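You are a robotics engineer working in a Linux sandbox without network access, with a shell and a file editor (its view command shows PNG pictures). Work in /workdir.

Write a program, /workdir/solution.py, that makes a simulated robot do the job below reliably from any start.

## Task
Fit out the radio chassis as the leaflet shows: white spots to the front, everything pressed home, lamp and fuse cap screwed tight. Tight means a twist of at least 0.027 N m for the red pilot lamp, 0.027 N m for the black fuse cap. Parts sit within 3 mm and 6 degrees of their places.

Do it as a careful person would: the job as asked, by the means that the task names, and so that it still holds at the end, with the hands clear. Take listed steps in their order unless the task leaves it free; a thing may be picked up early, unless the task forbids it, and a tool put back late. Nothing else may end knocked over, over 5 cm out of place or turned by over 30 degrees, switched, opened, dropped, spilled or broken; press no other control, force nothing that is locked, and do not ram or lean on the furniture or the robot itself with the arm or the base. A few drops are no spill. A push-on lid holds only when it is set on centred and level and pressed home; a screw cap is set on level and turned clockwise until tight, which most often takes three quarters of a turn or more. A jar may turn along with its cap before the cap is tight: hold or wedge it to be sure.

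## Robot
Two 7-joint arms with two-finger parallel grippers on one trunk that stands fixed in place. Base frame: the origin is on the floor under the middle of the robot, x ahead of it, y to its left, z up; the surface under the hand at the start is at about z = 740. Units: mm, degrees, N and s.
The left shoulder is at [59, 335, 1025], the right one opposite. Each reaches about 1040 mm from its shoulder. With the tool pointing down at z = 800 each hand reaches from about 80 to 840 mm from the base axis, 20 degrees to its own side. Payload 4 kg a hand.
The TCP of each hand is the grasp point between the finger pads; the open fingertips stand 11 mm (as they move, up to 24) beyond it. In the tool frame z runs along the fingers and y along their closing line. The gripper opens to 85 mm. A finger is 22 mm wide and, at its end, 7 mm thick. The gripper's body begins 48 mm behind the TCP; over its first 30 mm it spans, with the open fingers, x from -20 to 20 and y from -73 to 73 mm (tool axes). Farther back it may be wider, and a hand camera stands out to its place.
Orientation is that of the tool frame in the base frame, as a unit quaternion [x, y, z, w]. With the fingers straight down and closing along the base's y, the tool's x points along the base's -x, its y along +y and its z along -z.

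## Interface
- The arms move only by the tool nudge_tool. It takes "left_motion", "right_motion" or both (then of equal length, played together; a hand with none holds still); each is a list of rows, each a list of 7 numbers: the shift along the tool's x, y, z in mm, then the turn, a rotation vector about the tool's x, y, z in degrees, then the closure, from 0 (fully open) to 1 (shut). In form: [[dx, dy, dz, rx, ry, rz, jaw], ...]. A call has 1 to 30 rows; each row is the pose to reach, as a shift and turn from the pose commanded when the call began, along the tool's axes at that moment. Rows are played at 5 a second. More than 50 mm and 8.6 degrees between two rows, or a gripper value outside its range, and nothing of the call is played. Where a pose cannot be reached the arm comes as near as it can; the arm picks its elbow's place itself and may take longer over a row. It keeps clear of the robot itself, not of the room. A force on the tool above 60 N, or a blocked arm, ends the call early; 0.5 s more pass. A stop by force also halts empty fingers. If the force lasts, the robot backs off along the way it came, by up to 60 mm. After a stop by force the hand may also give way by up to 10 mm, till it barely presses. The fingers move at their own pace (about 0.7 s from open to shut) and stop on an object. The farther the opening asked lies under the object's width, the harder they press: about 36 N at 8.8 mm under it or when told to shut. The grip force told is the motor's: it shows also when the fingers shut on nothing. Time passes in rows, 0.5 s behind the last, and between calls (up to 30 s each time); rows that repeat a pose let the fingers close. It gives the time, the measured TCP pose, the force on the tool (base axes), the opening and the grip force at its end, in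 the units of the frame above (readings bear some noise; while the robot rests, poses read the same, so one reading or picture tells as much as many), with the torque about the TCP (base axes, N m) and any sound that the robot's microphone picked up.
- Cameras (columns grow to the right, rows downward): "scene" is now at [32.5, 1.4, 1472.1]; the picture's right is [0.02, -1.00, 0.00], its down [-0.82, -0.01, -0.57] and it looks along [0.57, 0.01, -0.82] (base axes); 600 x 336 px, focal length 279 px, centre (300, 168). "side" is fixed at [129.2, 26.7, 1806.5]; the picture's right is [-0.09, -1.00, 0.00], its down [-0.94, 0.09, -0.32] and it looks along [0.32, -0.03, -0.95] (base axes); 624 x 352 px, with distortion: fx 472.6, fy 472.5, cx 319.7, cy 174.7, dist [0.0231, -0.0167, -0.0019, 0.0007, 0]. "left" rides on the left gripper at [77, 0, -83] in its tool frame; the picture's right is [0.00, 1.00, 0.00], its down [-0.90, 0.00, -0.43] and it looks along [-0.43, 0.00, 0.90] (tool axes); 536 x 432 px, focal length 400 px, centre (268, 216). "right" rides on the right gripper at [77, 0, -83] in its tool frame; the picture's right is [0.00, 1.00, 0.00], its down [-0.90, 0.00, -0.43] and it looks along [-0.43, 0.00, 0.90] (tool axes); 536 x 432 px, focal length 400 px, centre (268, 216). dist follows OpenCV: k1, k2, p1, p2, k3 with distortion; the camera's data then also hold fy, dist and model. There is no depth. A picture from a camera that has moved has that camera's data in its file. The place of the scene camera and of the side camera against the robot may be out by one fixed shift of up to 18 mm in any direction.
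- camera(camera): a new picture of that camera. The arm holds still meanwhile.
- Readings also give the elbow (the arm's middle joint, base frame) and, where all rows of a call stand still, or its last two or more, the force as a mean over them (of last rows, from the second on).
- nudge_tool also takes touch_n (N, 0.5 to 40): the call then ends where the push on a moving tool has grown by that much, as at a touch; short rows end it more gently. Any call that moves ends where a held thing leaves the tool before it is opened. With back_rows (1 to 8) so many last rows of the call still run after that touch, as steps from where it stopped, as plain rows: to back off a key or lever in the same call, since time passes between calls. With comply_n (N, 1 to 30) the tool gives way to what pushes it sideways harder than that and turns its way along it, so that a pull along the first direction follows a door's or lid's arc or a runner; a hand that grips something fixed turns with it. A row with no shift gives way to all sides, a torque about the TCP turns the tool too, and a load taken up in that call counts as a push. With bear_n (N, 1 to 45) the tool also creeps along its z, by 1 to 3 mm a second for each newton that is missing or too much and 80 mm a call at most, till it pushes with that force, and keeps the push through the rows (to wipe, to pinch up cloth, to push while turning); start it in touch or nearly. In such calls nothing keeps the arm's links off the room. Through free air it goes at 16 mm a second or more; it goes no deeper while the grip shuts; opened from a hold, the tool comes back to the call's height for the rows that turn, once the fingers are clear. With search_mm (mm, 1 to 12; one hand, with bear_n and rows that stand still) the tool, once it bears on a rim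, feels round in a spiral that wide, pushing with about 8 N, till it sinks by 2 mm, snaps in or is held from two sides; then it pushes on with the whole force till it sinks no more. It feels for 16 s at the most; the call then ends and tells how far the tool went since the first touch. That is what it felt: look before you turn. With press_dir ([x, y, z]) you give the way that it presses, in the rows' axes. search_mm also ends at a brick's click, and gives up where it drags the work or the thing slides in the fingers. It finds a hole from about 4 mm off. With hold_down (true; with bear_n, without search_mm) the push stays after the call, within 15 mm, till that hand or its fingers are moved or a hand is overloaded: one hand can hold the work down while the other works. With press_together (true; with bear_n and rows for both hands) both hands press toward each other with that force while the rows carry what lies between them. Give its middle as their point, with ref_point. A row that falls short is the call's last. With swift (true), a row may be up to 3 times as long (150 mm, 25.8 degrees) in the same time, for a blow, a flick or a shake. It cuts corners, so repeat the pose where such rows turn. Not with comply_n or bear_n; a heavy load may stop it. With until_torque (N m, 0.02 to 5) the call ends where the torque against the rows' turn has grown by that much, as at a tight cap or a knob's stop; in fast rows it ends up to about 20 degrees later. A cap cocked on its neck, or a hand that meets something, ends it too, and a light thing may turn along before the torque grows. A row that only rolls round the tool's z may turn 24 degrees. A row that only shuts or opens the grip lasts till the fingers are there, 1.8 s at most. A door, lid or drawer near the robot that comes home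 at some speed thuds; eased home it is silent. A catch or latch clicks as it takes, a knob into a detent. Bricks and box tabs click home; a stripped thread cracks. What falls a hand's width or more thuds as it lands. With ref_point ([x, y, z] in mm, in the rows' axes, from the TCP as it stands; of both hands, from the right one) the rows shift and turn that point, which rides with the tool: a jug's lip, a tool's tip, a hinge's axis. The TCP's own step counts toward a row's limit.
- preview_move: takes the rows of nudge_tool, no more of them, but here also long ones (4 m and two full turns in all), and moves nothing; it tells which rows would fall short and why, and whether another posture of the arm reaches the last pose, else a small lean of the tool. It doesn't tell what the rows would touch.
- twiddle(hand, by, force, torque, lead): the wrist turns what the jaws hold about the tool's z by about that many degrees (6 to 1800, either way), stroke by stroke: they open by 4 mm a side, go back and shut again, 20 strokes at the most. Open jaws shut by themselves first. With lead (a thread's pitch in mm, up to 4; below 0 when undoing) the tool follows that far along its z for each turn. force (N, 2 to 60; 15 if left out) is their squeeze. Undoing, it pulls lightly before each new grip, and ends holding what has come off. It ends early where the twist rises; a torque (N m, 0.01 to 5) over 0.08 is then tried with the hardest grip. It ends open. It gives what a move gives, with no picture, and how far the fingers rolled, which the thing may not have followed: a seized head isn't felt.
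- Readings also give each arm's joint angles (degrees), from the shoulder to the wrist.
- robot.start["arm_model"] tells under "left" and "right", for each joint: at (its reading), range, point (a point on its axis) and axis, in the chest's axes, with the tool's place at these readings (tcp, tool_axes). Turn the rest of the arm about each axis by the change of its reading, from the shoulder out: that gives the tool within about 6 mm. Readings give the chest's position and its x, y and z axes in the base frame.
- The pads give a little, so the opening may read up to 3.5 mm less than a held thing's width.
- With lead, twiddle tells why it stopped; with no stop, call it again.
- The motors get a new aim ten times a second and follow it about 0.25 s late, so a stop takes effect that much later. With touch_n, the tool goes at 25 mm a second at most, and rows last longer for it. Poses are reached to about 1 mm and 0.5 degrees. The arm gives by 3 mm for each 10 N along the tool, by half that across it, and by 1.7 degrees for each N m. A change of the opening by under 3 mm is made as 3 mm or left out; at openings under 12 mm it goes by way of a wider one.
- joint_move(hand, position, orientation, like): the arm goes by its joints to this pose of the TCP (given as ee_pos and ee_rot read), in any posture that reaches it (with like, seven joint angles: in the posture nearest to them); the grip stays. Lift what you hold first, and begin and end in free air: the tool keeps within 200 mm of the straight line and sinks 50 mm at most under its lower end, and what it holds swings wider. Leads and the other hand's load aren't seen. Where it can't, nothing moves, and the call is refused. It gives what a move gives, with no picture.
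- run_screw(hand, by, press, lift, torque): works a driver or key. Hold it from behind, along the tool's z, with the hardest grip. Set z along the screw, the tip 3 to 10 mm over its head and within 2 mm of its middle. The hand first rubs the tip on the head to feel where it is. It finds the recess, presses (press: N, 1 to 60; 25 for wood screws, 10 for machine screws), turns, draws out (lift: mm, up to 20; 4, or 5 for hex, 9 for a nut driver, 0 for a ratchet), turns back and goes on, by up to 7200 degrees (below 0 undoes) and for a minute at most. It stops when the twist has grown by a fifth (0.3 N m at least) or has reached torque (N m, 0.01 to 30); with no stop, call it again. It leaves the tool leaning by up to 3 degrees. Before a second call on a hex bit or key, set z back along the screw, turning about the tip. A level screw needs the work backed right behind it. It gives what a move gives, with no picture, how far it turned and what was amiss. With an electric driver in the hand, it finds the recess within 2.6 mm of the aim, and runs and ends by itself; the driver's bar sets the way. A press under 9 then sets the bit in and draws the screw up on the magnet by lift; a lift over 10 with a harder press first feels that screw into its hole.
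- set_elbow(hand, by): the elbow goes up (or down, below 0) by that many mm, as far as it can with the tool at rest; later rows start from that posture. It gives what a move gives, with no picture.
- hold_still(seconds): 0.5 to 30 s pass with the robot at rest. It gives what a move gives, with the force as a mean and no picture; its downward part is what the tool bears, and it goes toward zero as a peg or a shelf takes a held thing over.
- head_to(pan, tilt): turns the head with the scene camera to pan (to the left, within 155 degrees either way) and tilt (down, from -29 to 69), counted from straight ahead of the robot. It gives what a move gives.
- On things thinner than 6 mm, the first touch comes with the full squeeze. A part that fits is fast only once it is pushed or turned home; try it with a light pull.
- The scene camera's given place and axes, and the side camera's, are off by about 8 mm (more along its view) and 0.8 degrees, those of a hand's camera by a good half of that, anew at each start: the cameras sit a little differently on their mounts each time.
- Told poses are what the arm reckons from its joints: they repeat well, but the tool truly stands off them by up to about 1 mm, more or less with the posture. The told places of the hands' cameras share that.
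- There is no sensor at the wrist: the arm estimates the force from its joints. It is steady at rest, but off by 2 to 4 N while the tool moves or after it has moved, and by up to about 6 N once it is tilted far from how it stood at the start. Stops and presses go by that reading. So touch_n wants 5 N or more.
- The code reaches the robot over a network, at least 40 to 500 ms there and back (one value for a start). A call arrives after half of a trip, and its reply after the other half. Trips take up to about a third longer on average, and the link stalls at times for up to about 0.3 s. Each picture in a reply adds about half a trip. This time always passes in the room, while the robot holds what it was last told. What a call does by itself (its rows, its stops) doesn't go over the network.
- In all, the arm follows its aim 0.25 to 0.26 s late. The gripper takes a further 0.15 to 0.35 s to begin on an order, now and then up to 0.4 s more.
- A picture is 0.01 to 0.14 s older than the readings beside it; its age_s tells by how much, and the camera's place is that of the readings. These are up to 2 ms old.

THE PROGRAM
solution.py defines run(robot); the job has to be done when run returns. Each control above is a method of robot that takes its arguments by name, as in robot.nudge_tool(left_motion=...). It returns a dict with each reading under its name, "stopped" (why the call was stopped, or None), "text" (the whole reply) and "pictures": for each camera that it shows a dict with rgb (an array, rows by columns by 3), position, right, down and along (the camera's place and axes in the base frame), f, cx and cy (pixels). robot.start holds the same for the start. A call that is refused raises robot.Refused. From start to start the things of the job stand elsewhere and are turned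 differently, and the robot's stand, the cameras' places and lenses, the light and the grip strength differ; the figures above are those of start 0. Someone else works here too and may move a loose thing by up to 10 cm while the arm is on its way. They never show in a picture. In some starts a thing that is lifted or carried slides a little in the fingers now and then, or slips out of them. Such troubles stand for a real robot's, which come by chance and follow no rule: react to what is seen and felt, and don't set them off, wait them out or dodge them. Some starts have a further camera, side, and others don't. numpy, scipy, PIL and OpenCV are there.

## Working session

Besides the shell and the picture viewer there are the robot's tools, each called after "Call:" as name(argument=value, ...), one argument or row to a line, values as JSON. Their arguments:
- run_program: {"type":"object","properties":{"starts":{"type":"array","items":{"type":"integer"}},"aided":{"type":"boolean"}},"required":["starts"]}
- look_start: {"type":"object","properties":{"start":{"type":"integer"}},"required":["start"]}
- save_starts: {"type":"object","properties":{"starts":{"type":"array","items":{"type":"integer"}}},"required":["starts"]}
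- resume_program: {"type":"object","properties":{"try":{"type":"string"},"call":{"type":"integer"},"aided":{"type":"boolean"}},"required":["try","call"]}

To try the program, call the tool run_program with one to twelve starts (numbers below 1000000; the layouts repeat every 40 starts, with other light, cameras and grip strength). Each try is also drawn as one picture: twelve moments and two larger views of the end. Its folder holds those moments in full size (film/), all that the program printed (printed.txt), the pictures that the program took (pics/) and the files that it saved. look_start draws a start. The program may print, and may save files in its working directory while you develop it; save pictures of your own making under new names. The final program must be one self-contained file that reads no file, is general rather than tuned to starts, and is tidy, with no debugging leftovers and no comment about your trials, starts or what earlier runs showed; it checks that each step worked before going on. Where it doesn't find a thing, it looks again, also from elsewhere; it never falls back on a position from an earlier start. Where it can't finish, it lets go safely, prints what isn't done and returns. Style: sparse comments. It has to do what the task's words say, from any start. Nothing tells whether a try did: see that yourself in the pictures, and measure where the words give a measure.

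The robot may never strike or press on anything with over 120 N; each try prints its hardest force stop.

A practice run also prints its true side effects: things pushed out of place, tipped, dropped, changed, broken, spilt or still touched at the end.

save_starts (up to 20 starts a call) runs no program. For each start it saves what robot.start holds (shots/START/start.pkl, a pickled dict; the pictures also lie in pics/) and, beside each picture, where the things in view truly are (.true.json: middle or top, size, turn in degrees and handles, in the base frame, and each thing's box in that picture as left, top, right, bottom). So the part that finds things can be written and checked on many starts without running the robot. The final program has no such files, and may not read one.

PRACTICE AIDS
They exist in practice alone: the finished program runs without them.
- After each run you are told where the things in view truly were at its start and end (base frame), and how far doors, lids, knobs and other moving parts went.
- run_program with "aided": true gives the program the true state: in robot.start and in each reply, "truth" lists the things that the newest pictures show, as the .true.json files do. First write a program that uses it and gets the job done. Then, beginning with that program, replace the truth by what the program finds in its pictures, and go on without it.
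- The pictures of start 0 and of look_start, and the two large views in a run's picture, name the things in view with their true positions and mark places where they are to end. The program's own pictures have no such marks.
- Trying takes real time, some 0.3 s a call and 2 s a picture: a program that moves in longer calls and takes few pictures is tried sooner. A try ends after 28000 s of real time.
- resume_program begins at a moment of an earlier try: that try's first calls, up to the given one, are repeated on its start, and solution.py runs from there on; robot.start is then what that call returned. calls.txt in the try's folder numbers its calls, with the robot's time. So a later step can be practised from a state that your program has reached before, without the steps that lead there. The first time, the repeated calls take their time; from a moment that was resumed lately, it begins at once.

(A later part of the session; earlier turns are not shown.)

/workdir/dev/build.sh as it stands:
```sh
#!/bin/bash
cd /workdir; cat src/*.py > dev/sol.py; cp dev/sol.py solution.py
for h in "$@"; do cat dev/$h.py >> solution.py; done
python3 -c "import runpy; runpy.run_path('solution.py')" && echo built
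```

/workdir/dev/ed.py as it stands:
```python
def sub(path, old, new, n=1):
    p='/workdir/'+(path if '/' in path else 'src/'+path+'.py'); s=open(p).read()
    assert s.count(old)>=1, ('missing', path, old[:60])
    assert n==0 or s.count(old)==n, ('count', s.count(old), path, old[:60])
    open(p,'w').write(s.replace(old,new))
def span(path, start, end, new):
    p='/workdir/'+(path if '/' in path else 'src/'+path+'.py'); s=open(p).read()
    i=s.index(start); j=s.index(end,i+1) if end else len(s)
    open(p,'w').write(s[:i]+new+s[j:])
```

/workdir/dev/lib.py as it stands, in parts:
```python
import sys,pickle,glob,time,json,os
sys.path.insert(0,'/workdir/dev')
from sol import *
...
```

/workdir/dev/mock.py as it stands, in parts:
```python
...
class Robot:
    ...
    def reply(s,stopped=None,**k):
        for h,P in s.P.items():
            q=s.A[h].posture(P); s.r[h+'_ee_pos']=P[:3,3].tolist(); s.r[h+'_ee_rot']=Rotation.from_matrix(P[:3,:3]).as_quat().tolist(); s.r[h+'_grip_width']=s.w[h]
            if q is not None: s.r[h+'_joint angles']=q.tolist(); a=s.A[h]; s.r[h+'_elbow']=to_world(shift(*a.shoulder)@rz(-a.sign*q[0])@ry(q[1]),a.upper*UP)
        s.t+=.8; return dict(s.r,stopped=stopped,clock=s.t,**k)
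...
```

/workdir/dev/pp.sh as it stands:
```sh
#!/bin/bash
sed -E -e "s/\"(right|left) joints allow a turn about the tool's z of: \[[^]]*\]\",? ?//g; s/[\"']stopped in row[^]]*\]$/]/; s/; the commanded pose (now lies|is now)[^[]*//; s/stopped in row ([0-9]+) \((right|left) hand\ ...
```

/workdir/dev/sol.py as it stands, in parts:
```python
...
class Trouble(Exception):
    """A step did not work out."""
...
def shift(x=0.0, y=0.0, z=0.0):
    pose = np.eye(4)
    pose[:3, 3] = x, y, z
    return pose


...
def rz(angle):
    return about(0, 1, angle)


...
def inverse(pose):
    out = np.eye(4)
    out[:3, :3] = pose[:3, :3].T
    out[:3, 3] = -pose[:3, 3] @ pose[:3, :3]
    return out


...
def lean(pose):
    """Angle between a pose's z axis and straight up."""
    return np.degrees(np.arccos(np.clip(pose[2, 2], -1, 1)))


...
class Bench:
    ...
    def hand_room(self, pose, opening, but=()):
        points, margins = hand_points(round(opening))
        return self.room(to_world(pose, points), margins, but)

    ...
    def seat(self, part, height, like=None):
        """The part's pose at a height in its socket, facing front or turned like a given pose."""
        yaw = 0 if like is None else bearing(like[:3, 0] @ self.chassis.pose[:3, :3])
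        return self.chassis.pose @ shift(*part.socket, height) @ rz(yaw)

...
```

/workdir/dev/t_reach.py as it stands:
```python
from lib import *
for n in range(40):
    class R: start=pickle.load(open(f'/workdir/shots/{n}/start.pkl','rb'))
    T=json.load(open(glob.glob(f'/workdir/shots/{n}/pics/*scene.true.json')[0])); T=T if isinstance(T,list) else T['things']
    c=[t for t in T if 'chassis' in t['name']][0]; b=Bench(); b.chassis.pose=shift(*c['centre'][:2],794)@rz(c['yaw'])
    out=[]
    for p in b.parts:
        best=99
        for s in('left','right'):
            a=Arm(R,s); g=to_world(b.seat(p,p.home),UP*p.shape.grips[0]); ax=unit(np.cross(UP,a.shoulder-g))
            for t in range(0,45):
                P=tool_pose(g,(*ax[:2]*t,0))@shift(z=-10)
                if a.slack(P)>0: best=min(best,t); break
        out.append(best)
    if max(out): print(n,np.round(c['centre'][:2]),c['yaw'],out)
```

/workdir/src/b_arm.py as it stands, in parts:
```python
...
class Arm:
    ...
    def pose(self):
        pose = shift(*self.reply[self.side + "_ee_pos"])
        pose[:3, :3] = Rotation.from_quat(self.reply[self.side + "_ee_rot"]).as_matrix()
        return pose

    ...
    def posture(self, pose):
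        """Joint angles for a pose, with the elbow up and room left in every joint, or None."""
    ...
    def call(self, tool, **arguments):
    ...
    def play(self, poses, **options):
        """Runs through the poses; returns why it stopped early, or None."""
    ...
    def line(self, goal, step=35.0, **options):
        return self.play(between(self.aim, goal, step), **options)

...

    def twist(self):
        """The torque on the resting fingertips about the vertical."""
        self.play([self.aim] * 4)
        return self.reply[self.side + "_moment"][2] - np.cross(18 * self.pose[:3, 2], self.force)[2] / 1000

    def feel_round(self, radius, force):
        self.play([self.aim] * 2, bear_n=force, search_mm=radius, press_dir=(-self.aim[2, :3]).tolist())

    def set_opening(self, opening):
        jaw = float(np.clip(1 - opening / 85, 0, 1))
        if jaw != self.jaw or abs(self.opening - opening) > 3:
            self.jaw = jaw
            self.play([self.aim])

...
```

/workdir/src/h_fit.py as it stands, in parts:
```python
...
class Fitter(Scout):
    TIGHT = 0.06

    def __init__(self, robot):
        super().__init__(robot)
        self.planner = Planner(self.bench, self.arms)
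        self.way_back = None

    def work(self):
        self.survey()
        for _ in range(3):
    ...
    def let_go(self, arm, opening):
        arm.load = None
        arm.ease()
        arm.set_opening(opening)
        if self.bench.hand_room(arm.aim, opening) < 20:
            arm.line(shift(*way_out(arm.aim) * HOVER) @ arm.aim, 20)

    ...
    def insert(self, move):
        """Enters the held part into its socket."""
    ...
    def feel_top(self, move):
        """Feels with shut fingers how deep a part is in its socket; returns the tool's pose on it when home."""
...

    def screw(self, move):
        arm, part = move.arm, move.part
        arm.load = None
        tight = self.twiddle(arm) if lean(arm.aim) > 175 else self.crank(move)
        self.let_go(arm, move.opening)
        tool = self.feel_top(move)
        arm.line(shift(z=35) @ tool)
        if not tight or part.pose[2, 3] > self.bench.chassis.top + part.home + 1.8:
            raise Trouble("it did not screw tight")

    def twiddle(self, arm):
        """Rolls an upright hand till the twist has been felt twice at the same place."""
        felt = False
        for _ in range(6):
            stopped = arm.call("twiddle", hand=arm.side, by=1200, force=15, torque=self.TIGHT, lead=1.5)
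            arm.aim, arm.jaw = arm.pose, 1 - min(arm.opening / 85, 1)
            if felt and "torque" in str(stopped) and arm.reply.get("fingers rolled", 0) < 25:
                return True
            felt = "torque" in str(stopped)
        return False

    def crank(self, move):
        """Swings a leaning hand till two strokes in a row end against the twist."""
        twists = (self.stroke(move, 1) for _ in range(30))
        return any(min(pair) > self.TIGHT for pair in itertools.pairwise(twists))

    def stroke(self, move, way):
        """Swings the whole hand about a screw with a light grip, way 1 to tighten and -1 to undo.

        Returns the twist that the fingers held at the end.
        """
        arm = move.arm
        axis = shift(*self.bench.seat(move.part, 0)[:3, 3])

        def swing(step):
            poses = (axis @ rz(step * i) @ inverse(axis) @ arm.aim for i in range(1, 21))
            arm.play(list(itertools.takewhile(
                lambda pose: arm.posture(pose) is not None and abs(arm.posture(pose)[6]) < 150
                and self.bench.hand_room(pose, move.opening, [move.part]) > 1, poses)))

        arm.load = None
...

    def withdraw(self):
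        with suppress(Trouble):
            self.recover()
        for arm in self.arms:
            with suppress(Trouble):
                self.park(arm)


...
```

```bash
cd /workdir && python3 - <<'E'
import sys; sys.path.insert(0,'/workdir/dev')
from ed import *
span('h_fit','    def screw(self, move):','    def withdraw(self):','''    def screw(self, move):
        """Turns a part in till its twist is felt or, where the arm can't feel it, till a light grip slips on it."""
        arm, part = move.arm, move.part
        arm.load = None
        turn, felt = self.twiddle(arm) if lean(arm.aim) > 175 else (0, False)
        missing = 0 if felt and turn > 0.9 * self.THREAD else 1.6 * self.THREAD - min(turn, self.THREAD)
        for _ in range(40):
            if missing > 0:
                missing -= self.stroke(move, 1)
        self.let_go(arm, move.opening)
        tool = self.feel_top(move)
        arm.line(shift(z=35) @ tool)
        if missing > 0 or part.pose[2, 3] > self.bench.chassis.top + part.home + 1.8:
            raise Trouble("it did not screw tight")

    def twiddle(self, arm):
        """Rolls an upright hand; returns how far, and whether the twist was felt twice at the same place."""
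        turn, felt = 0, False
        for _ in range(5):
            stopped = arm.call("twiddle", hand=arm.side, by=1200, force=15, torque=self.TIGHT, lead=1.5)
            arm.aim, arm.jaw = arm.pose, 1 - min(arm.opening / 85, 1)
            rolled = arm.reply.get("fingers rolled", 0)
            if felt and "torque" in str(stopped) and rolled < 25:
                return turn, True
            turn, felt = turn + rolled, "torque" in str(stopped)
        return turn, False

    def stroke(self, move, way):
        """Swings the whole hand about a screw, way 1 to tighten and -1 to undo; returns how far."""
        arm = move.arm
        axis = shift(*self.bench.seat(move.part, 0)[:3, 3])

        def is_free(pose):
            joints = arm.posture(pose)
            return (joints is not None and abs(joints[6]) < 150
                    and self.bench.hand_room(pose, move.opening, [move.part]) > 1)

        def swing(opening, step):
            circuit = (axis @ rz(step * i) @ inverse(axis) @ arm.aim for i in range(1, 31))
            poses = list(itertools.takewhile(is_free, circuit))
            arm.set_opening(opening)
            if arm.play(poses):
                raise Trouble("the hand was stopped while turning it")
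            return abs(step) * len(poses)

        arm.load = None
        swing(move.opening, 5 * way)
        return swing(move.width - 2.5, -5 * way)

''')
span('b_arm','    def twist(self):','    def feel_round','')
sub('h_fit','    TIGHT = 0.06\n','    TIGHT = 0.06  # N m\n    THREAD = 720  # degrees from the first bite to the seat\n')
E
dev/build.sh log; cp -r src bak/src_04; python3 dev/t_reach.py
```

```text
built
6 [635. -14.] -101.0 [0, 0, 0, 0, 0, 0, 0, 0, 0, 0, 0, 0, 0, 0, 2, 2, 0]
7 [618.  27.] -76.0 [0, 0, 0, 0, 0, 0, 0, 0, 0, 0, 0, 0, 0, 1, 0, 0, 0]
12 [634. -34.] -103.0 [0, 0, 0, 0, 0, 0, 0, 0, 0, 0, 0, 0, 0, 0, 0, 4, 2]
14 [665. -23.] -103.0 [0, 0, 0, 0, 0, 0, 0, 0, 0, 0, 0, 0, 0, 0, 5, 7, 6]
16 [594. -31.] -170.0 [0, 0, 0, 0, 0, 0, 0, 0, 0, 3, 4, 0, 0, 0, 0, 0, 2]
22 [654. -38.] 9.0 [0, 15, 0, 0, 0, 7, 9, 0, 0, 0, 0, 0, 0, 0, 0, 0, 0]
24 [631. -80.] -95.0 [0, 0, 0, 0, 0, 0, 0, 0, 0, 0, 0, 0, 0, 0, 0, 2, 1]
30 [678. -17.] -85.0 [0, 0, 0, 0, 0, 0, 0, 0, 0, 0, 0, 0, 0, 6, 9, 5, 0]
35 [621. -27.] -102.0 [0, 0, 0, 0, 0, 0, 0, 0, 0, 0, 0, 0, 0, 0, 0, 1, 0]
```

Call:
run_program(
  starts=[196,182,183,187,199,174,190,176,166,167,172,184],
  aided=true,
)

```text
start 196: the program ran to its end; ended at 1214 s after 570 calls; force stops 0; side effects: none; picture: runs/017_start196/film.png
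truly, at the start (base frame, mm): radio chassis middle [611.0, -25.0, 793.0], turned -94.0 degrees; black fuse cap middle [518.0, -380.0, 762.0], turned -97.0 degrees; red pilot lamp middle [528.0, -301.0, 764.0], turned -97.0 degrees; tuning knob middle [444.0, -330.0, 768.0], turned -97.0 degrees; small radio knob middle [454.0, -251.0, 768.0], turned -97.0 degrees; small radio knob middle [434.0, -410.0, 768.0], turned -97.0 degrees; black crystal holder middle [494.0, 195.0, 756.0], turned 1.0 degrees; orange capacitor middle [605.0, 166.0, 774.0], turned -95.0 degrees; green plug-in coil middle [663.0, 333.0, 778.0], turned -101.0 degrees; yellow plug-in coil middle [651.0, 275.0, 778.0], turned -101.0 degrees; blue plug-in coil middle [857.0, 276.0, 754.0], turned -11.0 degrees; screening can middle [622.0, -272.0, 791.0], turned -97.0 degrees; screening can middle [612.0, -351.0, 791.0], turned -97.0 degrees; screening can middle [602.0, -431.0, 791.0], turned -97.0 degrees; red radio valve middle [821.0, 178.0, 756.0], turned 6.0 degrees; gold radio valve middle [763.0, 374.0, 793.0], turned -101.0 degrees
truly, at the end (base frame, mm): radio chassis middle [611.0, -25.0, 793.0], turned -94.0 degrees; black fuse cap middle [589.0, -161.0, 809.0], turned -76.0 degrees; red pilot lamp middle [539.0, -75.0, 812.0], turned -34.0 degrees; tuning knob middle [553.0, 102.0, 807.0], turned -49.0 degrees; small radio knob middle [548.0, 41.0, 807.0], turned -68.0 degrees; small radio knob middle [544.0, -15.0, 807.0], turned -57.0 degrees; black crystal holder middle [536.0, -137.0, 804.0], turned -94.0 degrees; orange capacitor middle [598.0, -112.0, 818.0], turned -94.0 degrees; green plug-in coil middle [621.0, 97.0, 813.0], turned -94.0 degrees; yellow plug-in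 coil middle [615.0, 25.0, 813.0], turned -94.0 degrees; blue plug-in coil middle [610.0, -47.0, 813.0], turned -94.0 degrees; screening can middle [615.0, 25.0, 826.0], turned -76.0 degrees; screening can middle [621.0, 97.0, 826.0], turned -62.0 degrees; screening can middle [610.0, -47.0, 826.0], turned -66.0 degrees; red radio valve middle [687.0, 98.0, 829.0], turned -94.0 degrees; gold radio valve middle [682.0, 37.0, 829.0], turned -94.0 degrees
All parts are fitted.
real 1742 cpu 34 pics 109

start 182: the program ran to its end; ended at 2120 s after 828 calls; force stops 0; side effects: none; picture: runs/017_start182/film.png
truly, at the start (base frame, mm): radio chassis middle [654.0, -38.0, 793.0], turned 9.0 degrees; black fuse cap middle [645.0, -346.0, 762.0], turned -80.0 degrees; red pilot lamp middle [631.0, -267.0, 764.0], turned -80.0 degrees; tuning knob middle [559.0, -320.0, 768.0], turned -80.0 degrees; small radio knob middle [545.0, -242.0, 768.0], turned -80.0 degrees; small radio knob middle [573.0, -399.0, 768.0], turned -80.0 degrees; black crystal holder middle [504.0, 529.0, 750.0], turned -28.0 degrees; orange capacitor middle [583.0, 251.0, 782.0], turned -83.0 degrees; green plug-in coil middle [444.0, 183.0, 754.0], turned -103.0 degrees; yellow plug-in coil middle [422.0, 265.0, 754.0], turned 20.0 degrees; blue plug-in coil middle [562.0, 430.0, 778.0], turned -83.0 degrees; screening can middle [713.0, -213.0, 791.0], turned -80.0 degrees; screening can middle [727.0, -291.0, 791.0], turned -80.0 degrees; screening can middle [740.0, -370.0, 791.0], turned -80.0 degrees; red radio valve middle [665.0, 321.0, 793.0], turned -83.0 degrees; gold radio valve middle [652.0, 440.0, 793.0], turned -83.0 degrees
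truly, at the end (base frame, mm): radio chassis middle [654.0, -38.0, 793.0], turned 9.0 degrees; black fuse cap middle [793.0, -29.0, 809.0], turned 10.0 degrees; red pilot lamp middle [720.0, -97.0, 812.0], turned 14.0 degrees; tuning knob middle [544.0, -123.0, 807.0], turned -57.0 degrees; small radio knob middle [605.0, -114.0, 807.0], turned -72.0 degrees; small radio knob middle [660.0, -105.0, 807.0], turned -51.0 degrees; black crystal holder middle [781.0, -85.0, 804.0], turned -171.0 degrees; orange capacitor middle [742.0, -31.0, 818.0], turned 9.0 degrees; green plug-in coil middle [534.0, -56.0, 813.0], turned 9.0 degrees; yellow plug-in coil middle [605.0, -45.0, 813.0], turned 9.0 degrees; screening can middle [605.0, -45.0, 826.0], turned -63.0 degrees; screening can middle [534.0, -56.0, 826.0], turned -57.0 degrees; screening can middle [676.0, -34.0, 826.0], turned -48.0 degrees; red radio valve middle [518.0, 9.0, 829.0], turned 9.0 degrees; gold radio valve middle [578.0, 18.0, 829.0], turned 9.0 degrees; grey radio valve middle [638.0, 27.0, 834.0], turned 9.0 degrees
pilot lamp: it did not screw tight
crystal: it slipped out of the fingers
crystal: a pose is out of reach
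crystal: a pose is out of reach
All parts are fitted.
real 2750 cpu 148 pics 131

start 183: the program ran to its end; ended at 1926 s after 861 calls; force stops 0; side effects: none; picture: runs/017_start183/film.png
truly, at the start (base frame, mm): radio chassis middle [573.0, -8.0, 793.0], turned 68.0 degrees; black fuse cap middle [475.0, -356.0, 762.0], turned -103.0 degrees; red pilot lamp middle [493.0, -278.0, 764.0], turned -103.0 degrees; tuning knob middle [406.0, -299.0, 768.0], turned -103.0 degrees; small radio knob middle [424.0, -221.0, 768.0], turned -103.0 degrees; small radio knob middle [388.0, -377.0, 768.0], turned -103.0 degrees; black crystal holder middle [540.0, 305.0, 768.0], turned -104.0 degrees; orange capacitor middle [493.0, 392.0, 755.0], turned -26.0 degrees; green plug-in coil middle [642.0, 341.0, 778.0], turned -104.0 degrees; yellow plug-in coil middle [627.0, 283.0, 778.0], turned -104.0 degrees; blue plug-in coil middle [648.0, 487.0, 754.0], turned -117.0 degrees; screening can middle [589.0, -259.0, 791.0], turned -103.0 degrees; screening can middle [571.0, -337.0, 791.0], turned -103.0 degrees; screening can middle [553.0, -415.0, 791.0], turned -103.0 degrees; red radio valve middle [760.0, 117.0, 756.0], turned 179.0 degrees; gold radio valve middle [744.0, 378.0, 793.0], turned -104.0 degrees
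truly, at the end (base frame, mm): radio chassis middle [573.0, -8.0, 793.0], turned 68.0 degrees; black fuse cap middle [636.0, 115.0, 809.0], turned 59.0 degrees; red pilot lamp middle [657.0, 18.0, 812.0], turned -46.0 degrees; tuning knob middle [590.0, -147.0, 807.0], turned -95.0 degrees; small radio knob middle [613.0, -90.0, 807.0], turned -101.0 degrees; small radio knob middle [634.0, -38.0, 807.0], turned -60.0 degrees; black crystal holder middle [678.0, 76.0, 804.0], turned -112.0 degrees; orange capacitor middle [611.0, 71.0, 818.0], turned 68.0 degrees; green plug-in coil middle [527.0, -121.0, 813.0], turned 68.0 degrees; yellow plug-in coil middle [554.0, -55.0, 813.0], turned 68.0 degrees; blue plug-in coil middle [581.0, 12.0, 813.0], turned 68.0 degrees; screening can middle [554.0, -55.0, 826.0], turned -78.0 degrees; screening can middle [527.0, -121.0, 826.0], turned -80.0 degrees; screening can middle [581.0, 12.0, 826.0], turned -59.0 degrees; red radio valve middle [463.0, -102.0, 829.0], turned 68.0 degrees; gold radio valve middle [486.0, -45.0, 829.0], turned 68.0 degrees
fuse cap: it did not screw tight
fuse cap: it did not screw tight
Not done: clear valve.
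real 2521 cpu 47 pics 154

start 187: the program ran to its end; ended at 1680 s after 838 calls; force stops 0; side effects: none; picture: runs/017_start187/film.png
truly, at the start (base frame, mm): radio chassis middle [465.0, 5.0, 793.0], turned -89.0 degrees; black fuse cap middle [424.0, -349.0, 762.0], turned -93.0 degrees; red pilot lamp middle [428.0, -270.0, 764.0], turned -93.0 degrees; tuning knob middle [346.0, -306.0, 768.0], turned -93.0 degrees; small radio knob middle [350.0, -226.0, 768.0], turned -93.0 degrees; small radio knob middle [343.0, -386.0, 768.0], turned -93.0 degrees; black crystal holder middle [258.0, 282.0, 750.0], turned 14.0 degrees; orange capacitor middle [422.0, 234.0, 782.0], turned -89.0 degrees; green plug-in coil middle [498.0, 573.0, 754.0], turned -118.0 degrees; yellow plug-in coil middle [421.0, 294.0, 778.0], turned -89.0 degrees; blue plug-in coil middle [430.0, 479.0, 754.0], turned 41.0 degrees; screening can middle [520.0, -234.0, 791.0], turned -93.0 degrees; screening can middle [516.0, -314.0, 791.0], turned -93.0 degrees; screening can middle [513.0, -394.0, 791.0], turned -93.0 degrees; red radio valve middle [594.0, 397.0, 756.0], turned 2.0 degrees; gold radio valve middle [252.0, 373.0, 756.0], turned -175.0 degrees
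truly, at the end (base frame, mm): radio chassis middle [465.0, 5.0, 793.0], turned -89.0 degrees; black fuse cap middle [454.0, -133.0, 809.0], turned -55.0 degrees; red pilot lamp middle [397.0, -52.0, 812.0], turned -137.0 degrees; tuning knob middle [395.0, 126.0, 807.0], turned -51.0 degrees; small radio knob middle [396.0, 64.0, 807.0], turned -71.0 degrees; small radio knob middle [397.0, 8.0, 807.0], turned -39.0 degrees; black crystal holder middle [400.0, -114.0, 804.0], turned -89.0 degrees; orange capacitor middle [460.0, -83.0, 818.0], turned -89.0 degrees; green plug-in coil middle [463.0, 127.0, 813.0], turned -89.0 degrees; yellow plug-in coil middle [464.0, 55.0, 813.0], turned -89.0 degrees; blue plug-in coil middle [465.0, -17.0, 813.0], turned -89.0 degrees; screening can middle [465.0, -17.0, 826.0], turned -73.0 degrees; screening can middle [464.0, 55.0, 826.0], turned -52.0 degrees; screening can middle [463.0, 127.0, 826.0], turned -36.0 degrees; red radio valve middle [529.0, 134.0, 829.0], turned -89.0 degrees; gold radio valve middle [530.0, 73.0, 829.0], turned -89.0 degrees
grey valve: it did not go all the way down
grey valve: its white spot is not to be seen
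grey valve: its white spot is not to be seen
grey valve: its white spot is not to be seen
grey valve: its white spot is not to be seen
grey valve: its white spot is not to be seen
grey valve: its white spot is not to be seen
clear valve: it is nowhere to be seen
clear valve: it is nowhere to be seen
clear valve: it is nowhere to be seen
Stopping: a step of the leaflet could not be finished.
Not done: clear valve.
real 2128 cpu 64 pics 227

start 199: the program ran to its end; ended at 1256 s after 564 calls; force stops 0; side effects: none; picture: runs/017_start199/film.png
truly, at the start (base frame, mm): radio chassis middle [435.0, 37.0, 793.0], turned -89.0 degrees; black fuse cap middle [407.0, -340.0, 762.0], turned -88.0 degrees; red pilot lamp middle [404.0, -260.0, 764.0], turned -88.0 degrees; tuning knob middle [326.0, -303.0, 768.0], turned -88.0 degrees; small radio knob middle [323.0, -223.0, 768.0], turned -88.0 degrees; small radio knob middle [328.0, -383.0, 768.0], turned -88.0 degrees; black crystal holder middle [336.0, 514.0, 750.0], turned -104.0 degrees; orange capacitor middle [392.0, 266.0, 782.0], turned -89.0 degrees; green plug-in coil middle [390.0, 386.0, 778.0], turned -89.0 degrees; yellow plug-in coil middle [391.0, 326.0, 778.0], turned -89.0 degrees; blue plug-in coil middle [389.0, 446.0, 778.0], turned -89.0 degrees; screening can middle [493.0, -218.0, 791.0], turned -88.0 degrees; screening can middle [496.0, -298.0, 791.0], turned -88.0 degrees; screening can middle [498.0, -378.0, 791.0], turned -88.0 degrees; red radio valve middle [563.0, 333.0, 756.0], turned 16.0 degrees; gold radio valve middle [479.0, 448.0, 793.0], turned -89.0 degrees
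truly, at the end (base frame, mm): radio chassis middle [435.0, 37.0, 793.0], turned -89.0 degrees; black fuse cap middle [425.0, -101.0, 809.0], turned -56.0 degrees; red pilot lamp middle [368.0, -20.0, 812.0], turned 20.0 degrees; tuning knob middle [365.0, 158.0, 807.0], turned -50.0 degrees; small radio knob middle [366.0, 96.0, 807.0], turned -62.0 degrees; small radio knob middle [367.0, 40.0, 807.0], turned -32.0 degrees; black crystal holder middle [371.0, -82.0, 804.0], turned 91.0 degrees; orange capacitor middle [430.0, -51.0, 818.0], turned -89.0 degrees; green plug-in coil middle [433.0, 159.0, 813.0], turned -89.0 degrees; yellow plug-in coil middle [435.0, 87.0, 813.0], turned -89.0 degrees; blue plug-in coil middle [435.0, 15.0, 813.0], turned -89.0 degrees; screening can middle [435.0, 15.0, 826.0], turned -66.0 degrees; screening can middle [434.0, 87.0, 826.0], turned -37.0 degrees; screening can middle [433.0, 159.0, 826.0], turned -35.0 degrees; red radio valve middle [499.0, 166.0, 829.0], turned -89.0 degrees; gold radio valve middle [500.0, 105.0, 829.0], turned -89.0 degrees
tuning knob: the hand was stopped on its way down
grey valve: it did not go all the way down
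All parts are fitted.
real 1617 cpu 40 pics 115

start 174: the program ran to its end; ended at 648 s after 312 calls; force stops 0; side effects: none; picture: runs/017_start174/film.png
truly, at the start (base frame, mm): radio chassis middle [665.0, -23.0, 793.0], turned -103.0 degrees; black fuse cap middle [545.0, -372.0, 762.0], turned -103.0 degrees; red pilot lamp middle [562.0, -294.0, 764.0], turned -103.0 degrees; tuning knob middle [476.0, -315.0, 768.0], turned -103.0 degrees; small radio knob middle [493.0, -237.0, 768.0], turned -103.0 degrees; small radio knob middle [458.0, -393.0, 768.0], turned -103.0 degrees; black crystal holder middle [670.0, 447.0, 750.0], turned -111.0 degrees; orange capacitor middle [663.0, 203.0, 782.0], turned -103.0 degrees; green plug-in coil middle [691.0, 320.0, 778.0], turned -103.0 degrees; yellow plug-in coil middle [677.0, 262.0, 778.0], turned -103.0 degrees; blue plug-in coil middle [704.0, 378.0, 778.0], turned -103.0 degrees; screening can middle [659.0, -275.0, 791.0], turned -103.0 degrees; screening can middle [641.0, -353.0, 791.0], turned -103.0 degrees; screening can middle [624.0, -431.0, 791.0], turned -103.0 degrees; red radio valve middle [870.0, 247.0, 756.0], turned -33.0 degrees; gold radio valve middle [792.0, 357.0, 793.0], turned -103.0 degrees
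truly, at the end (base frame, mm): radio chassis middle [665.0, -23.0, 793.0], turned -103.0 degrees; black fuse cap middle [622.0, -155.0, 809.0], turned -84.0 degrees; red pilot lamp middle [586.0, -62.0, 812.0], turned -7.0 degrees; tuning knob middle [476.0, -315.0, 768.0], turned -103.0 degrees; small radio knob middle [613.0, 51.0, 807.0], turned -71.0 degrees; small radio knob middle [600.0, -4.0, 807.0], turned -57.0 degrees; black crystal holder middle [670.0, 447.0, 750.0], turned -111.0 degrees; orange capacitor middle [663.0, 203.0, 782.0], turned -103.0 degrees; green plug-in coil middle [691.0, 320.0, 778.0], turned -103.0 degrees; yellow plug-in coil middle [677.0, 262.0, 778.0], turned -103.0 degrees; blue plug-in coil middle [704.0, 378.0, 778.0], turned -103.0 degrees; screening can middle [659.0, -275.0, 791.0], turned -103.0 degrees; screening can middle [641.0, -353.0, 791.0], turned -103.0 degrees; screening can middle [623.0, -431.0, 791.0], turned -103.0 degrees; red radio valve middle [870.0, 247.0, 756.0], turned -33.0 degrees; gold radio valve middle [792.0, 357.0, 793.0], turned -103.0 degrees
tuning knob: it is nowhere to be seen
tuning knob: it is nowhere to be seen
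tuning knob: it is nowhere to be seen
Stopping: a step of the leaflet could not be finished.
Not done: tuning knob, capacitor, crystal, blue coil, yellow coil, green coil, can over the green coil, can over the yellow coil, can over the blue coil, clear valve, grey valve, gold valve, red valve.
real 673 cpu 25 pics 118

start 190: the program ran to its end; ended at 1151 s after 484 calls; force stops 0; side effects: none; picture: runs/017_start190/film.png
truly, at the start (base frame, mm): radio chassis middle [678.0, -17.0, 793.0], turned -85.0 degrees; black fuse cap middle [672.0, -366.0, 762.0], turned -83.0 degrees; red pilot lamp middle [663.0, -287.0, 764.0], turned -83.0 degrees; tuning knob middle [588.0, -336.0, 768.0], turned -83.0 degrees; small radio knob middle [578.0, -257.0, 768.0], turned -83.0 degrees; small radio knob middle [598.0, -415.0, 768.0], turned -83.0 degrees; black crystal holder middle [614.0, 276.0, 768.0], turned -163.0 degrees; orange capacitor middle [619.0, 209.0, 782.0], turned -85.0 degrees; green plug-in coil middle [609.0, 328.0, 778.0], turned -85.0 degrees; yellow plug-in coil middle [511.0, 482.0, 754.0], turned -117.0 degrees; blue plug-in coil middle [600.0, 481.0, 754.0], turned -88.0 degrees; screening can middle [747.0, -236.0, 791.0], turned -83.0 degrees; screening can middle [757.0, -316.0, 791.0], turned -83.0 degrees; screening can middle [766.0, -395.0, 791.0], turned -83.0 degrees; red radio valve middle [704.0, 276.0, 793.0], turned -85.0 degrees; gold radio valve middle [694.0, 395.0, 793.0], turned -85.0 degrees
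truly, at the end (base frame, mm): radio chassis middle [678.0, -17.0, 793.0], turned -85.0 degrees; black fuse cap middle [678.0, -156.0, 809.0], turned -60.0 degrees; red pilot lamp middle [615.0, -79.0, 812.0], turned -134.0 degrees; tuning knob middle [600.0, 99.0, 807.0], turned -43.0 degrees; small radio knob middle [605.0, 37.0, 807.0], turned -56.0 degrees; small radio knob middle [610.0, -19.0, 807.0], turned -47.0 degrees; black crystal holder middle [622.0, -140.0, 804.0], turned 95.0 degrees; orange capacitor middle [679.0, -106.0, 818.0], turned -85.0 degrees; yellow plug-in coil middle [674.0, 32.0, 813.0], turned -85.0 degrees; blue plug-in coil middle [680.0, -39.0, 813.0], turned -85.0 degrees; screening can middle [680.0, -39.0, 826.0], turned -63.0 degrees; screening can middle [668.0, 104.0, 826.0], turned -79.0 degrees; screening can middle [674.0, 32.0, 826.0], turned -79.0 degrees; red radio valve middle [733.0, 115.0, 829.0], turned -85.0 degrees; gold radio valve middle [738.0, 55.0, 829.0], turned -85.0 degrees; grey radio valve middle [744.0, -6.0, 834.0], turned -85.0 degrees
All parts are fitted.
real 1527 cpu 29 pics 89

start 176: the program ran to its end; ended at 1627 s after 706 calls; force stops 0; side effects: none; picture: runs/017_start176/film.png
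truly, at the start (base frame, mm): radio chassis middle [594.0, -31.0, 793.0], turned -170.0 degrees; black fuse cap middle [663.0, -355.0, 762.0], turned -73.0 degrees; red pilot lamp middle [640.0, -278.0, 764.0], turned -73.0 degrees; tuning knob middle [575.0, -340.0, 768.0], turned -73.0 degrees; small radio knob middle [552.0, -263.0, 768.0], turned -73.0 degrees; small radio knob middle [597.0, -416.0, 768.0], turned -73.0 degrees; black crystal holder middle [498.0, 287.0, 768.0], turned -20.0 degrees; orange capacitor middle [540.0, 144.0, 755.0], turned -170.0 degrees; green plug-in coil middle [481.0, 340.0, 778.0], turned -76.0 degrees; yellow plug-in coil middle [323.0, 317.0, 754.0], turned 172.0 degrees; blue plug-in coil middle [466.0, 398.0, 778.0], turned -76.0 degrees; screening can middle [715.0, -214.0, 791.0], turned -73.0 degrees; screening can middle [738.0, -291.0, 791.0], turned -73.0 degrees; screening can middle [760.0, -368.0, 791.0], turned -73.0 degrees; red radio valve middle [438.0, 481.0, 756.0], turned 74.0 degrees; gold radio valve middle [635.0, 474.0, 756.0], turned 4.0 degrees
truly, at the end (base frame, mm): radio chassis middle [594.0, -31.0, 793.0], turned -170.0 degrees; black fuse cap middle [456.0, -43.0, 809.0], turned -40.0 degrees; red pilot lamp middle [528.0, 26.0, 812.0], turned 31.0 degrees; tuning knob middle [703.0, 57.0, 807.0], turned -9.0 degrees; small radio knob middle [642.0, 46.0, 807.0], turned -50.0 degrees; small radio knob middle [587.0, 37.0, 807.0], turned -32.0 degrees; black crystal holder middle [467.0, 14.0, 804.0], turned 10.0 degrees; orange capacitor middle [507.0, -40.0, 818.0], turned -170.0 degrees; green plug-in coil middle [715.0, -10.0, 813.0], turned -170.0 degrees; yellow plug-in coil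 middle [644.0, -23.0, 813.0], turned -170.0 degrees; blue plug-in coil middle [573.0, -35.0, 813.0], turned -170.0 degrees; screening can middle [573.0, -35.0, 826.0], turned -50.0 degrees; screening can middle [715.0, -10.0, 826.0], turned -52.0 degrees; screening can middle [644.0, -22.0, 826.0], turned -37.0 degrees; red radio valve middle [732.0, -75.0, 829.0], turned -170.0 degrees; gold radio valve middle [672.0, -85.0, 829.0], turned -170.0 degrees
Not done: clear valve.
real 2144 cpu 47 pics 163

start 166: the program ran to its end; ended at 2277 s after 1029 calls; force stops 0; side effects: none; picture: runs/017_start166/film.png
truly, at the start (base frame, mm): radio chassis middle [635.0, -14.0, 793.0], turned -101.0 degrees; black fuse cap middle [526.0, -356.0, 762.0], turned -103.0 degrees; red pilot lamp middle [544.0, -278.0, 764.0], turned -103.0 degrees; tuning knob middle [457.0, -298.0, 768.0], turned -103.0 degrees; small radio knob middle [476.0, -220.0, 768.0], turned -103.0 degrees; small radio knob middle [439.0, -376.0, 768.0], turned -103.0 degrees; black crystal holder middle [565.0, 296.0, 768.0], turned -101.0 degrees; orange capacitor middle [641.0, 219.0, 782.0], turned -101.0 degrees; green plug-in coil middle [665.0, 337.0, 778.0], turned -101.0 degrees; yellow plug-in coil middle [499.0, 198.0, 754.0], turned 64.0 degrees; blue plug-in coil middle [578.0, 495.0, 754.0], turned 79.0 degrees; screening can middle [641.0, -260.0, 791.0], turned -103.0 degrees; screening can middle [623.0, -338.0, 791.0], turned -103.0 degrees; screening can middle [604.0, -415.0, 791.0], turned -103.0 degrees; red radio valve middle [833.0, 364.0, 756.0], turned -177.0 degrees; gold radio valve middle [496.0, 314.0, 756.0], turned -175.0 degrees
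truly, at the end (base frame, mm): radio chassis middle [634.0, -14.0, 793.0], turned -102.0 degrees; black fuse cap middle [594.0, -147.0, 809.0], turned -78.0 degrees; tuning knob middle [592.0, 119.0, 807.0], turned -64.0 degrees; small radio knob middle [580.0, 58.0, 807.0], turned -98.0 degrees; small radio knob middle [568.0, 4.0, 807.0], turned -30.0 degrees; black crystal holder middle [546.0, -116.0, 804.0], turned -102.0 degrees; orange capacitor middle [611.0, -99.0, 818.0], turned -102.0 degrees; green plug-in coil middle [659.0, 105.0, 813.0], turned -102.0 degrees; blue plug-in coil middle [630.0, -36.0, 813.0], turned -102.0 degrees; screening can middle [659.0, 105.0, 826.0], turned -139.0 degrees; screening can middle [644.0, 35.0, 826.0], turned -68.0 degrees; screening can middle [630.0, -36.0, 826.0], turned -64.0 degrees; red radio valve middle [885.0, 343.0, 756.0], turned -25.0 degrees; gold radio valve middle [496.0, 314.0, 756.0], turned -175.0 degrees; grey radio valve middle [700.0, -21.0, 834.0], turned -102.0 degrees; clear radio valve middle [687.0, -81.0, 838.0], turned -102.0 degrees
crystal: it did not enter its socket
gold valve: there is no way to take it
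gold valve: there is no way to take it
gold valve: there is no way to take it
red valve: the hand was stopped on its way down
red valve: there is no way to take it
red valve: there is no way to take it
gold valve: there is no way to take it
gold valve: there is no way to take it
gold valve: there is no way to take it
red valve: there is no way to take it
red valve: there is no way to take it
red valve: there is no way to take it
gold valve: there is no way to take it
gold valve: there is no way to take it
gold valve: there is no way to take it
red valve: there is no way to take it
red valve: there is no way to take it
red valve: there is no way to take it
Stopping: a step of the leaflet could not be finished.
Not done: gold valve, red valve.
real 2727 cpu 172 pics 289

start 167: the program ran to its end; ended at 1249 s after 647 calls; force stops 0; side effects: none; picture: runs/017_start167/film.png
truly, at the start (base frame, mm): radio chassis middle [618.0, 27.0, 793.0], turned -76.0 degrees; black fuse cap middle [659.0, -334.0, 762.0], turned -76.0 degrees; red pilot lamp middle [639.0, -257.0, 764.0], turned -76.0 degrees; tuning knob middle [571.0, -315.0, 768.0], turned -76.0 degrees; small radio knob middle [551.0, -238.0, 768.0], turned -76.0 degrees; small radio knob middle [591.0, -393.0, 768.0], turned -76.0 degrees; black crystal holder middle [356.0, 260.0, 753.0], turned -95.0 degrees; orange capacitor middle [522.0, 240.0, 782.0], turned -76.0 degrees; green plug-in coil middle [508.0, 296.0, 778.0], turned 48.0 degrees; yellow plug-in coil middle [389.0, 150.0, 754.0], turned -123.0 degrees; blue plug-in coil middle [644.0, 420.0, 754.0], turned -30.0 degrees; screening can middle [716.0, -196.0, 791.0], turned -76.0 degrees; screening can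 middle [736.0, -273.0, 791.0], turned -76.0 degrees; screening can middle [756.0, -351.0, 791.0], turned -76.0 degrees; red radio valve middle [594.0, 320.0, 793.0], turned -76.0 degrees; gold radio valve middle [491.0, 524.0, 756.0], turned 143.0 degrees
truly, at the end (base frame, mm): radio chassis middle [617.0, 26.0, 793.0], turned -76.0 degrees; black fuse cap middle [640.0, -110.0, 809.0], turned -58.0 degrees; red pilot lamp middle [566.0, -45.0, 812.0], turned 19.0 degrees; tuning knob middle [521.0, 128.0, 807.0], turned -47.0 degrees; small radio knob middle [537.0, 68.0, 807.0], turned -41.0 degrees; small radio knob middle [551.0, 13.0, 807.0], turned -35.0 degrees; black crystal holder middle [583.0, -104.0, 804.0], turned 104.0 degrees; orange capacitor middle [633.0, -60.0, 818.0], turned -76.0 degrees; green plug-in coil middle [587.0, 145.0, 813.0], turned -76.0 degrees; yellow plug-in coil middle [605.0, 75.0, 813.0], turned -76.0 degrees; blue plug-in coil middle [623.0, 5.0, 813.0], turned -76.0 degrees; screening can middle [605.0, 75.0, 826.0], turned -45.0 degrees; screening can middle [587.0, 145.0, 826.0], turned -29.0 degrees; screening can middle [623.0, 5.0, 826.0], turned -48.0 degrees; red radio valve middle [649.0, 167.0, 829.0], turned -76.0 degrees; gold radio valve middle [664.0, 108.0, 829.0], turned -76.0 degrees
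tuning knob: the fingers did not close on it
clear valve: it is nowhere to be seen
clear valve: it is nowhere to be seen
clear valve: it is nowhere to be seen
Stopping: a step of the leaflet could not be finished.
Not done: clear valve.
real 1639 cpu 42 pics 165

start 172: the program ran to its end; ended at 1491 s after 646 calls; force stops 0; side effects: none; picture: runs/017_start172/film.png
truly, at the start (base frame, mm): radio chassis middle [634.0, -34.0, 793.0], turned -103.0 degrees; black fuse cap middle [516.0, -376.0, 762.0], turned -102.0 degrees; red pilot lamp middle [533.0, -298.0, 764.0], turned -102.0 degrees; tuning knob middle [446.0, -321.0, 768.0], turned -102.0 degrees; small radio knob middle [463.0, -242.0, 768.0], turned -102.0 degrees; small radio knob middle [430.0, -399.0, 768.0], turned -102.0 degrees; black crystal holder middle [599.0, 155.0, 750.0], turned 78.0 degrees; orange capacitor middle [644.0, 208.0, 782.0], turned -101.0 degrees; green plug-in coil middle [667.0, 326.0, 778.0], turned -101.0 degrees; yellow plug-in coil middle [655.0, 267.0, 778.0], turned -101.0 degrees; blue plug-in coil middle [679.0, 385.0, 778.0], turned -101.0 degrees; screening can middle [629.0, -277.0, 791.0], turned -102.0 degrees; screening can middle [613.0, -355.0, 791.0], turned -102.0 degrees; screening can middle [596.0, -434.0, 791.0], turned -102.0 degrees; red radio valve middle [846.0, 302.0, 756.0], turned 168.0 degrees; gold radio valve middle [827.0, 192.0, 756.0], turned -87.0 degrees
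truly, at the end (base frame, mm): radio chassis middle [634.0, -34.0, 793.0], turned -103.0 degrees; black fuse cap middle [591.0, -166.0, 809.0], turned -77.0 degrees; red pilot lamp middle [555.0, -74.0, 812.0], turned -128.0 degrees; tuning knob middle [596.0, 100.0, 807.0], turned -65.0 degrees; small radio knob middle [582.0, 39.0, 807.0], turned -77.0 degrees; small radio knob middle [569.0, -15.0, 807.0], turned -64.0 degrees; black crystal holder middle [543.0, -135.0, 803.0], turned 77.0 degrees; orange capacitor middle [609.0, -119.0, 818.0], turned -103.0 degrees; green plug-in coil middle [662.0, 84.0, 813.0], turned -103.0 degrees; yellow plug-in coil middle [646.0, 14.0, 813.0], turned -103.0 degrees; blue plug-in coil middle [629.0, -56.0, 813.0], turned -103.0 degrees; screening can middle [629.0, -56.0, 826.0], turned -79.0 degrees; screening can middle [662.0, 84.0, 826.0], turned -80.0 degrees; screening can middle [646.0, 14.0, 826.0], turned -58.0 degrees; red radio valve middle [728.0, 75.0, 829.0], turned -103.0 degrees; gold radio valve middle [714.0, 16.0, 829.0], turned -103.0 degrees
capacitor: it slipped out of the fingers
clear valve: it did not enter its socket
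All parts are fitted.
real 2323 cpu 47 pics 137

start 184: the program ran to its end; ended at 1443 s after 636 calls; force stops 0; side effects: none; picture: runs/017_start184/film.png
truly, at the start (base frame, mm): radio chassis middle [631.0, -80.0, 793.0], turned -95.0 degrees; black fuse cap middle [554.0, -437.0, 762.0], turned -94.0 degrees; red pilot lamp middle [559.0, -358.0, 764.0], turned -94.0 degrees; tuning knob middle [477.0, -392.0, 768.0], turned -94.0 degrees; small radio knob middle [482.0, -312.0, 768.0], turned -94.0 degrees; small radio knob middle [471.0, -472.0, 768.0], turned -94.0 degrees; black crystal holder middle [579.0, 387.0, 750.0], turned 79.0 degrees; orange capacitor middle [464.0, 112.0, 755.0], turned -121.0 degrees; green plug-in coil middle [682.0, 402.0, 754.0], turned 115.0 degrees; yellow plug-in coil middle [614.0, 212.0, 778.0], turned -95.0 degrees; blue plug-in coil middle [458.0, 269.0, 754.0], turned -5.0 degrees; screening can middle [652.0, -324.0, 791.0], turned -94.0 degrees; screening can middle [646.0, -404.0, 791.0], turned -94.0 degrees; screening can middle [641.0, -483.0, 791.0], turned -94.0 degrees; red radio valve middle [783.0, 261.0, 756.0], turned -14.0 degrees; gold radio valve middle [810.0, 181.0, 756.0], turned -100.0 degrees
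truly, at the end (base frame, mm): radio chassis middle [630.0, -80.0, 793.0], turned -95.0 degrees; black fuse cap middle [608.0, -217.0, 809.0], turned -63.0 degrees; red pilot lamp middle [558.0, -131.0, 812.0], turned 10.0 degrees; tuning knob middle [572.0, 47.0, 807.0], turned -53.0 degrees; small radio knob middle [568.0, -15.0, 807.0], turned -70.0 degrees; small radio knob middle [563.0, -71.0, 807.0], turned -49.0 degrees; black crystal holder middle [555.0, -193.0, 803.0], turned -95.0 degrees; orange capacitor middle [617.0, -168.0, 818.0], turned -95.0 degrees; green plug-in coil middle [640.0, 41.0, 813.0], turned -95.0 degrees; blue plug-in coil middle [629.0, -102.0, 813.0], turned -95.0 degrees; screening can middle [640.0, 41.0, 826.0], turned -69.0 degrees; screening can middle [629.0, -102.0, 826.0], turned -70.0 degrees; screening can middle [634.0, -31.0, 826.0], turned -54.0 degrees; red radio valve middle [707.0, 42.0, 829.0], turned -95.0 degrees; gold radio valve middle [701.0, -19.0, 829.0], turned -95.0 degrees; grey radio valve middle [697.0, -80.0, 834.0], turned -95.0 degrees
red valve: it did not go all the way down
All parts are fitted.
real 1952 cpu 44 pics 132
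```

```bash
cd /workdir
for r in 174 199 167; do grep -B40 -m4 "recognise tuning" runs/017_start$r/log.txt | grep "PIC\|recognise tuning" | sed -E 's/#[0-9]+ //; s/ (right|left)//; s/ +/ /g' | cut -c1-130 | tr '\n' ' ' | sed 's/s) /\n/g' | cut -c1-260; done; grep -h "recognise tuning" runs/01[57]*/log.txt | grep "n=3" | sed -E 's/.*merit=([0-9.]+).*/\1/' | tr '\n' ' '
```

```text
PIC11 PIC12 PIC13 PIC14 PIC15 PIC16 PIC17 PIC18 PIC19 PIC20 PIC21  recognise tuning knob n=3 merit=0.29 at=[ 475. -316. 759.] lean=0 err=[-0.5 -0.5 -0. ] tilt=0/0 yaw=-2/-103.0 (0.3
PIC22 PIC23 PIC24 PIC25 PIC26  recognise tuning knob n=5 merit=0.26 at=[ 475. -315. 759.] lean=0 err=[-0.5 -0.4 -0.1] tilt=0/0 yaw=12/-103.0 (0.5
PIC27 PIC28 PIC29 PIC30 PIC31  recognise tuning knob n=5 merit=0.00 (0.0
PIC32 PIC33 PIC34  recognise tuning knob n=3 merit=0.00 (0.0
PIC11 PIC12 PIC13 PIC14 PIC15 PIC16 PIC17 PIC18 PIC19 PIC20 PIC21  recognise tuning knob n=3 merit=0.57 at=[ 325. -304. 759.] lean=0 err=[-0.9 -0.8 -0. ] tilt=0/0 yaw=-7/-88.0 (0.3
PIC24 PIC25 PIC26  recognise tuning knob n=1 merit=0.71 at=[ 325. -303. 759.] lean=0 err=[ 0. 0.4 -0.1] tilt=0/0 yaw=-7/-88.0 (0.1
PIC27 PIC28 PIC29  recognise tuning knob n=3 merit=0.56 at=[ 325. -303. 759.] lean=0 err=[ 0.1 -0.2 0. ] tilt=0/0 yaw=-2/-88.0 (0.2
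PIC30  recognise tuning knob n=1 merit=0.66 at=[ 325. -303. 759.] lean=0 err=[-0.2 0.2 0. ] tilt=0/0 yaw=178/-88.0 (0.2
PIC11 PIC12 PIC13 PIC14 PIC15 PIC16 PIC17 PIC18 PIC19 PIC20 PIC21  recognise tuning knob n=3 merit=0.61 at=[ 572. -315. 759.] lean=0 err=[ 0.7 -0.4 0.1] tilt=0/0 yaw=-23/-76.0 (0.2
PIC24 PIC25 PIC26  recognise tuning knob n=1 merit=0.76 at=[ 572. -316. 759.] lean=0 err=[ 0.6 -0.6 0.1] tilt=0/0 yaw=-39/-76.0 (0.1
PIC27 PIC28 PIC29  recognise tuning knob n=3 merit=0.47 at=[ 641. -275. 759.] lean=0 err=[1.1 0.6 0. ] tilt=0/0 yaw=-8/-84.0 (0.3
PIC30  recognise tuning knob n=1 merit=0.75 at=[ 640. -276. 759.] lean=0 err=[ 0.5 0.2 -0. ] tilt=0/0 yaw=8/-84.0 (0.2
0.66 0.50 0.65 0.57 0.64 0.53 0.54 0.61 0.47 0.34 0.29 0.00 0.00 0.14 0.00 0.00 0.00 0.09 0.00 0.00 0.01 0.24 0.00 0.00 0.00 0.23 0.00 0.75 0.54 0.35 0.42 0.55 0.48 0.53 0.57 0.57 0.56 
```

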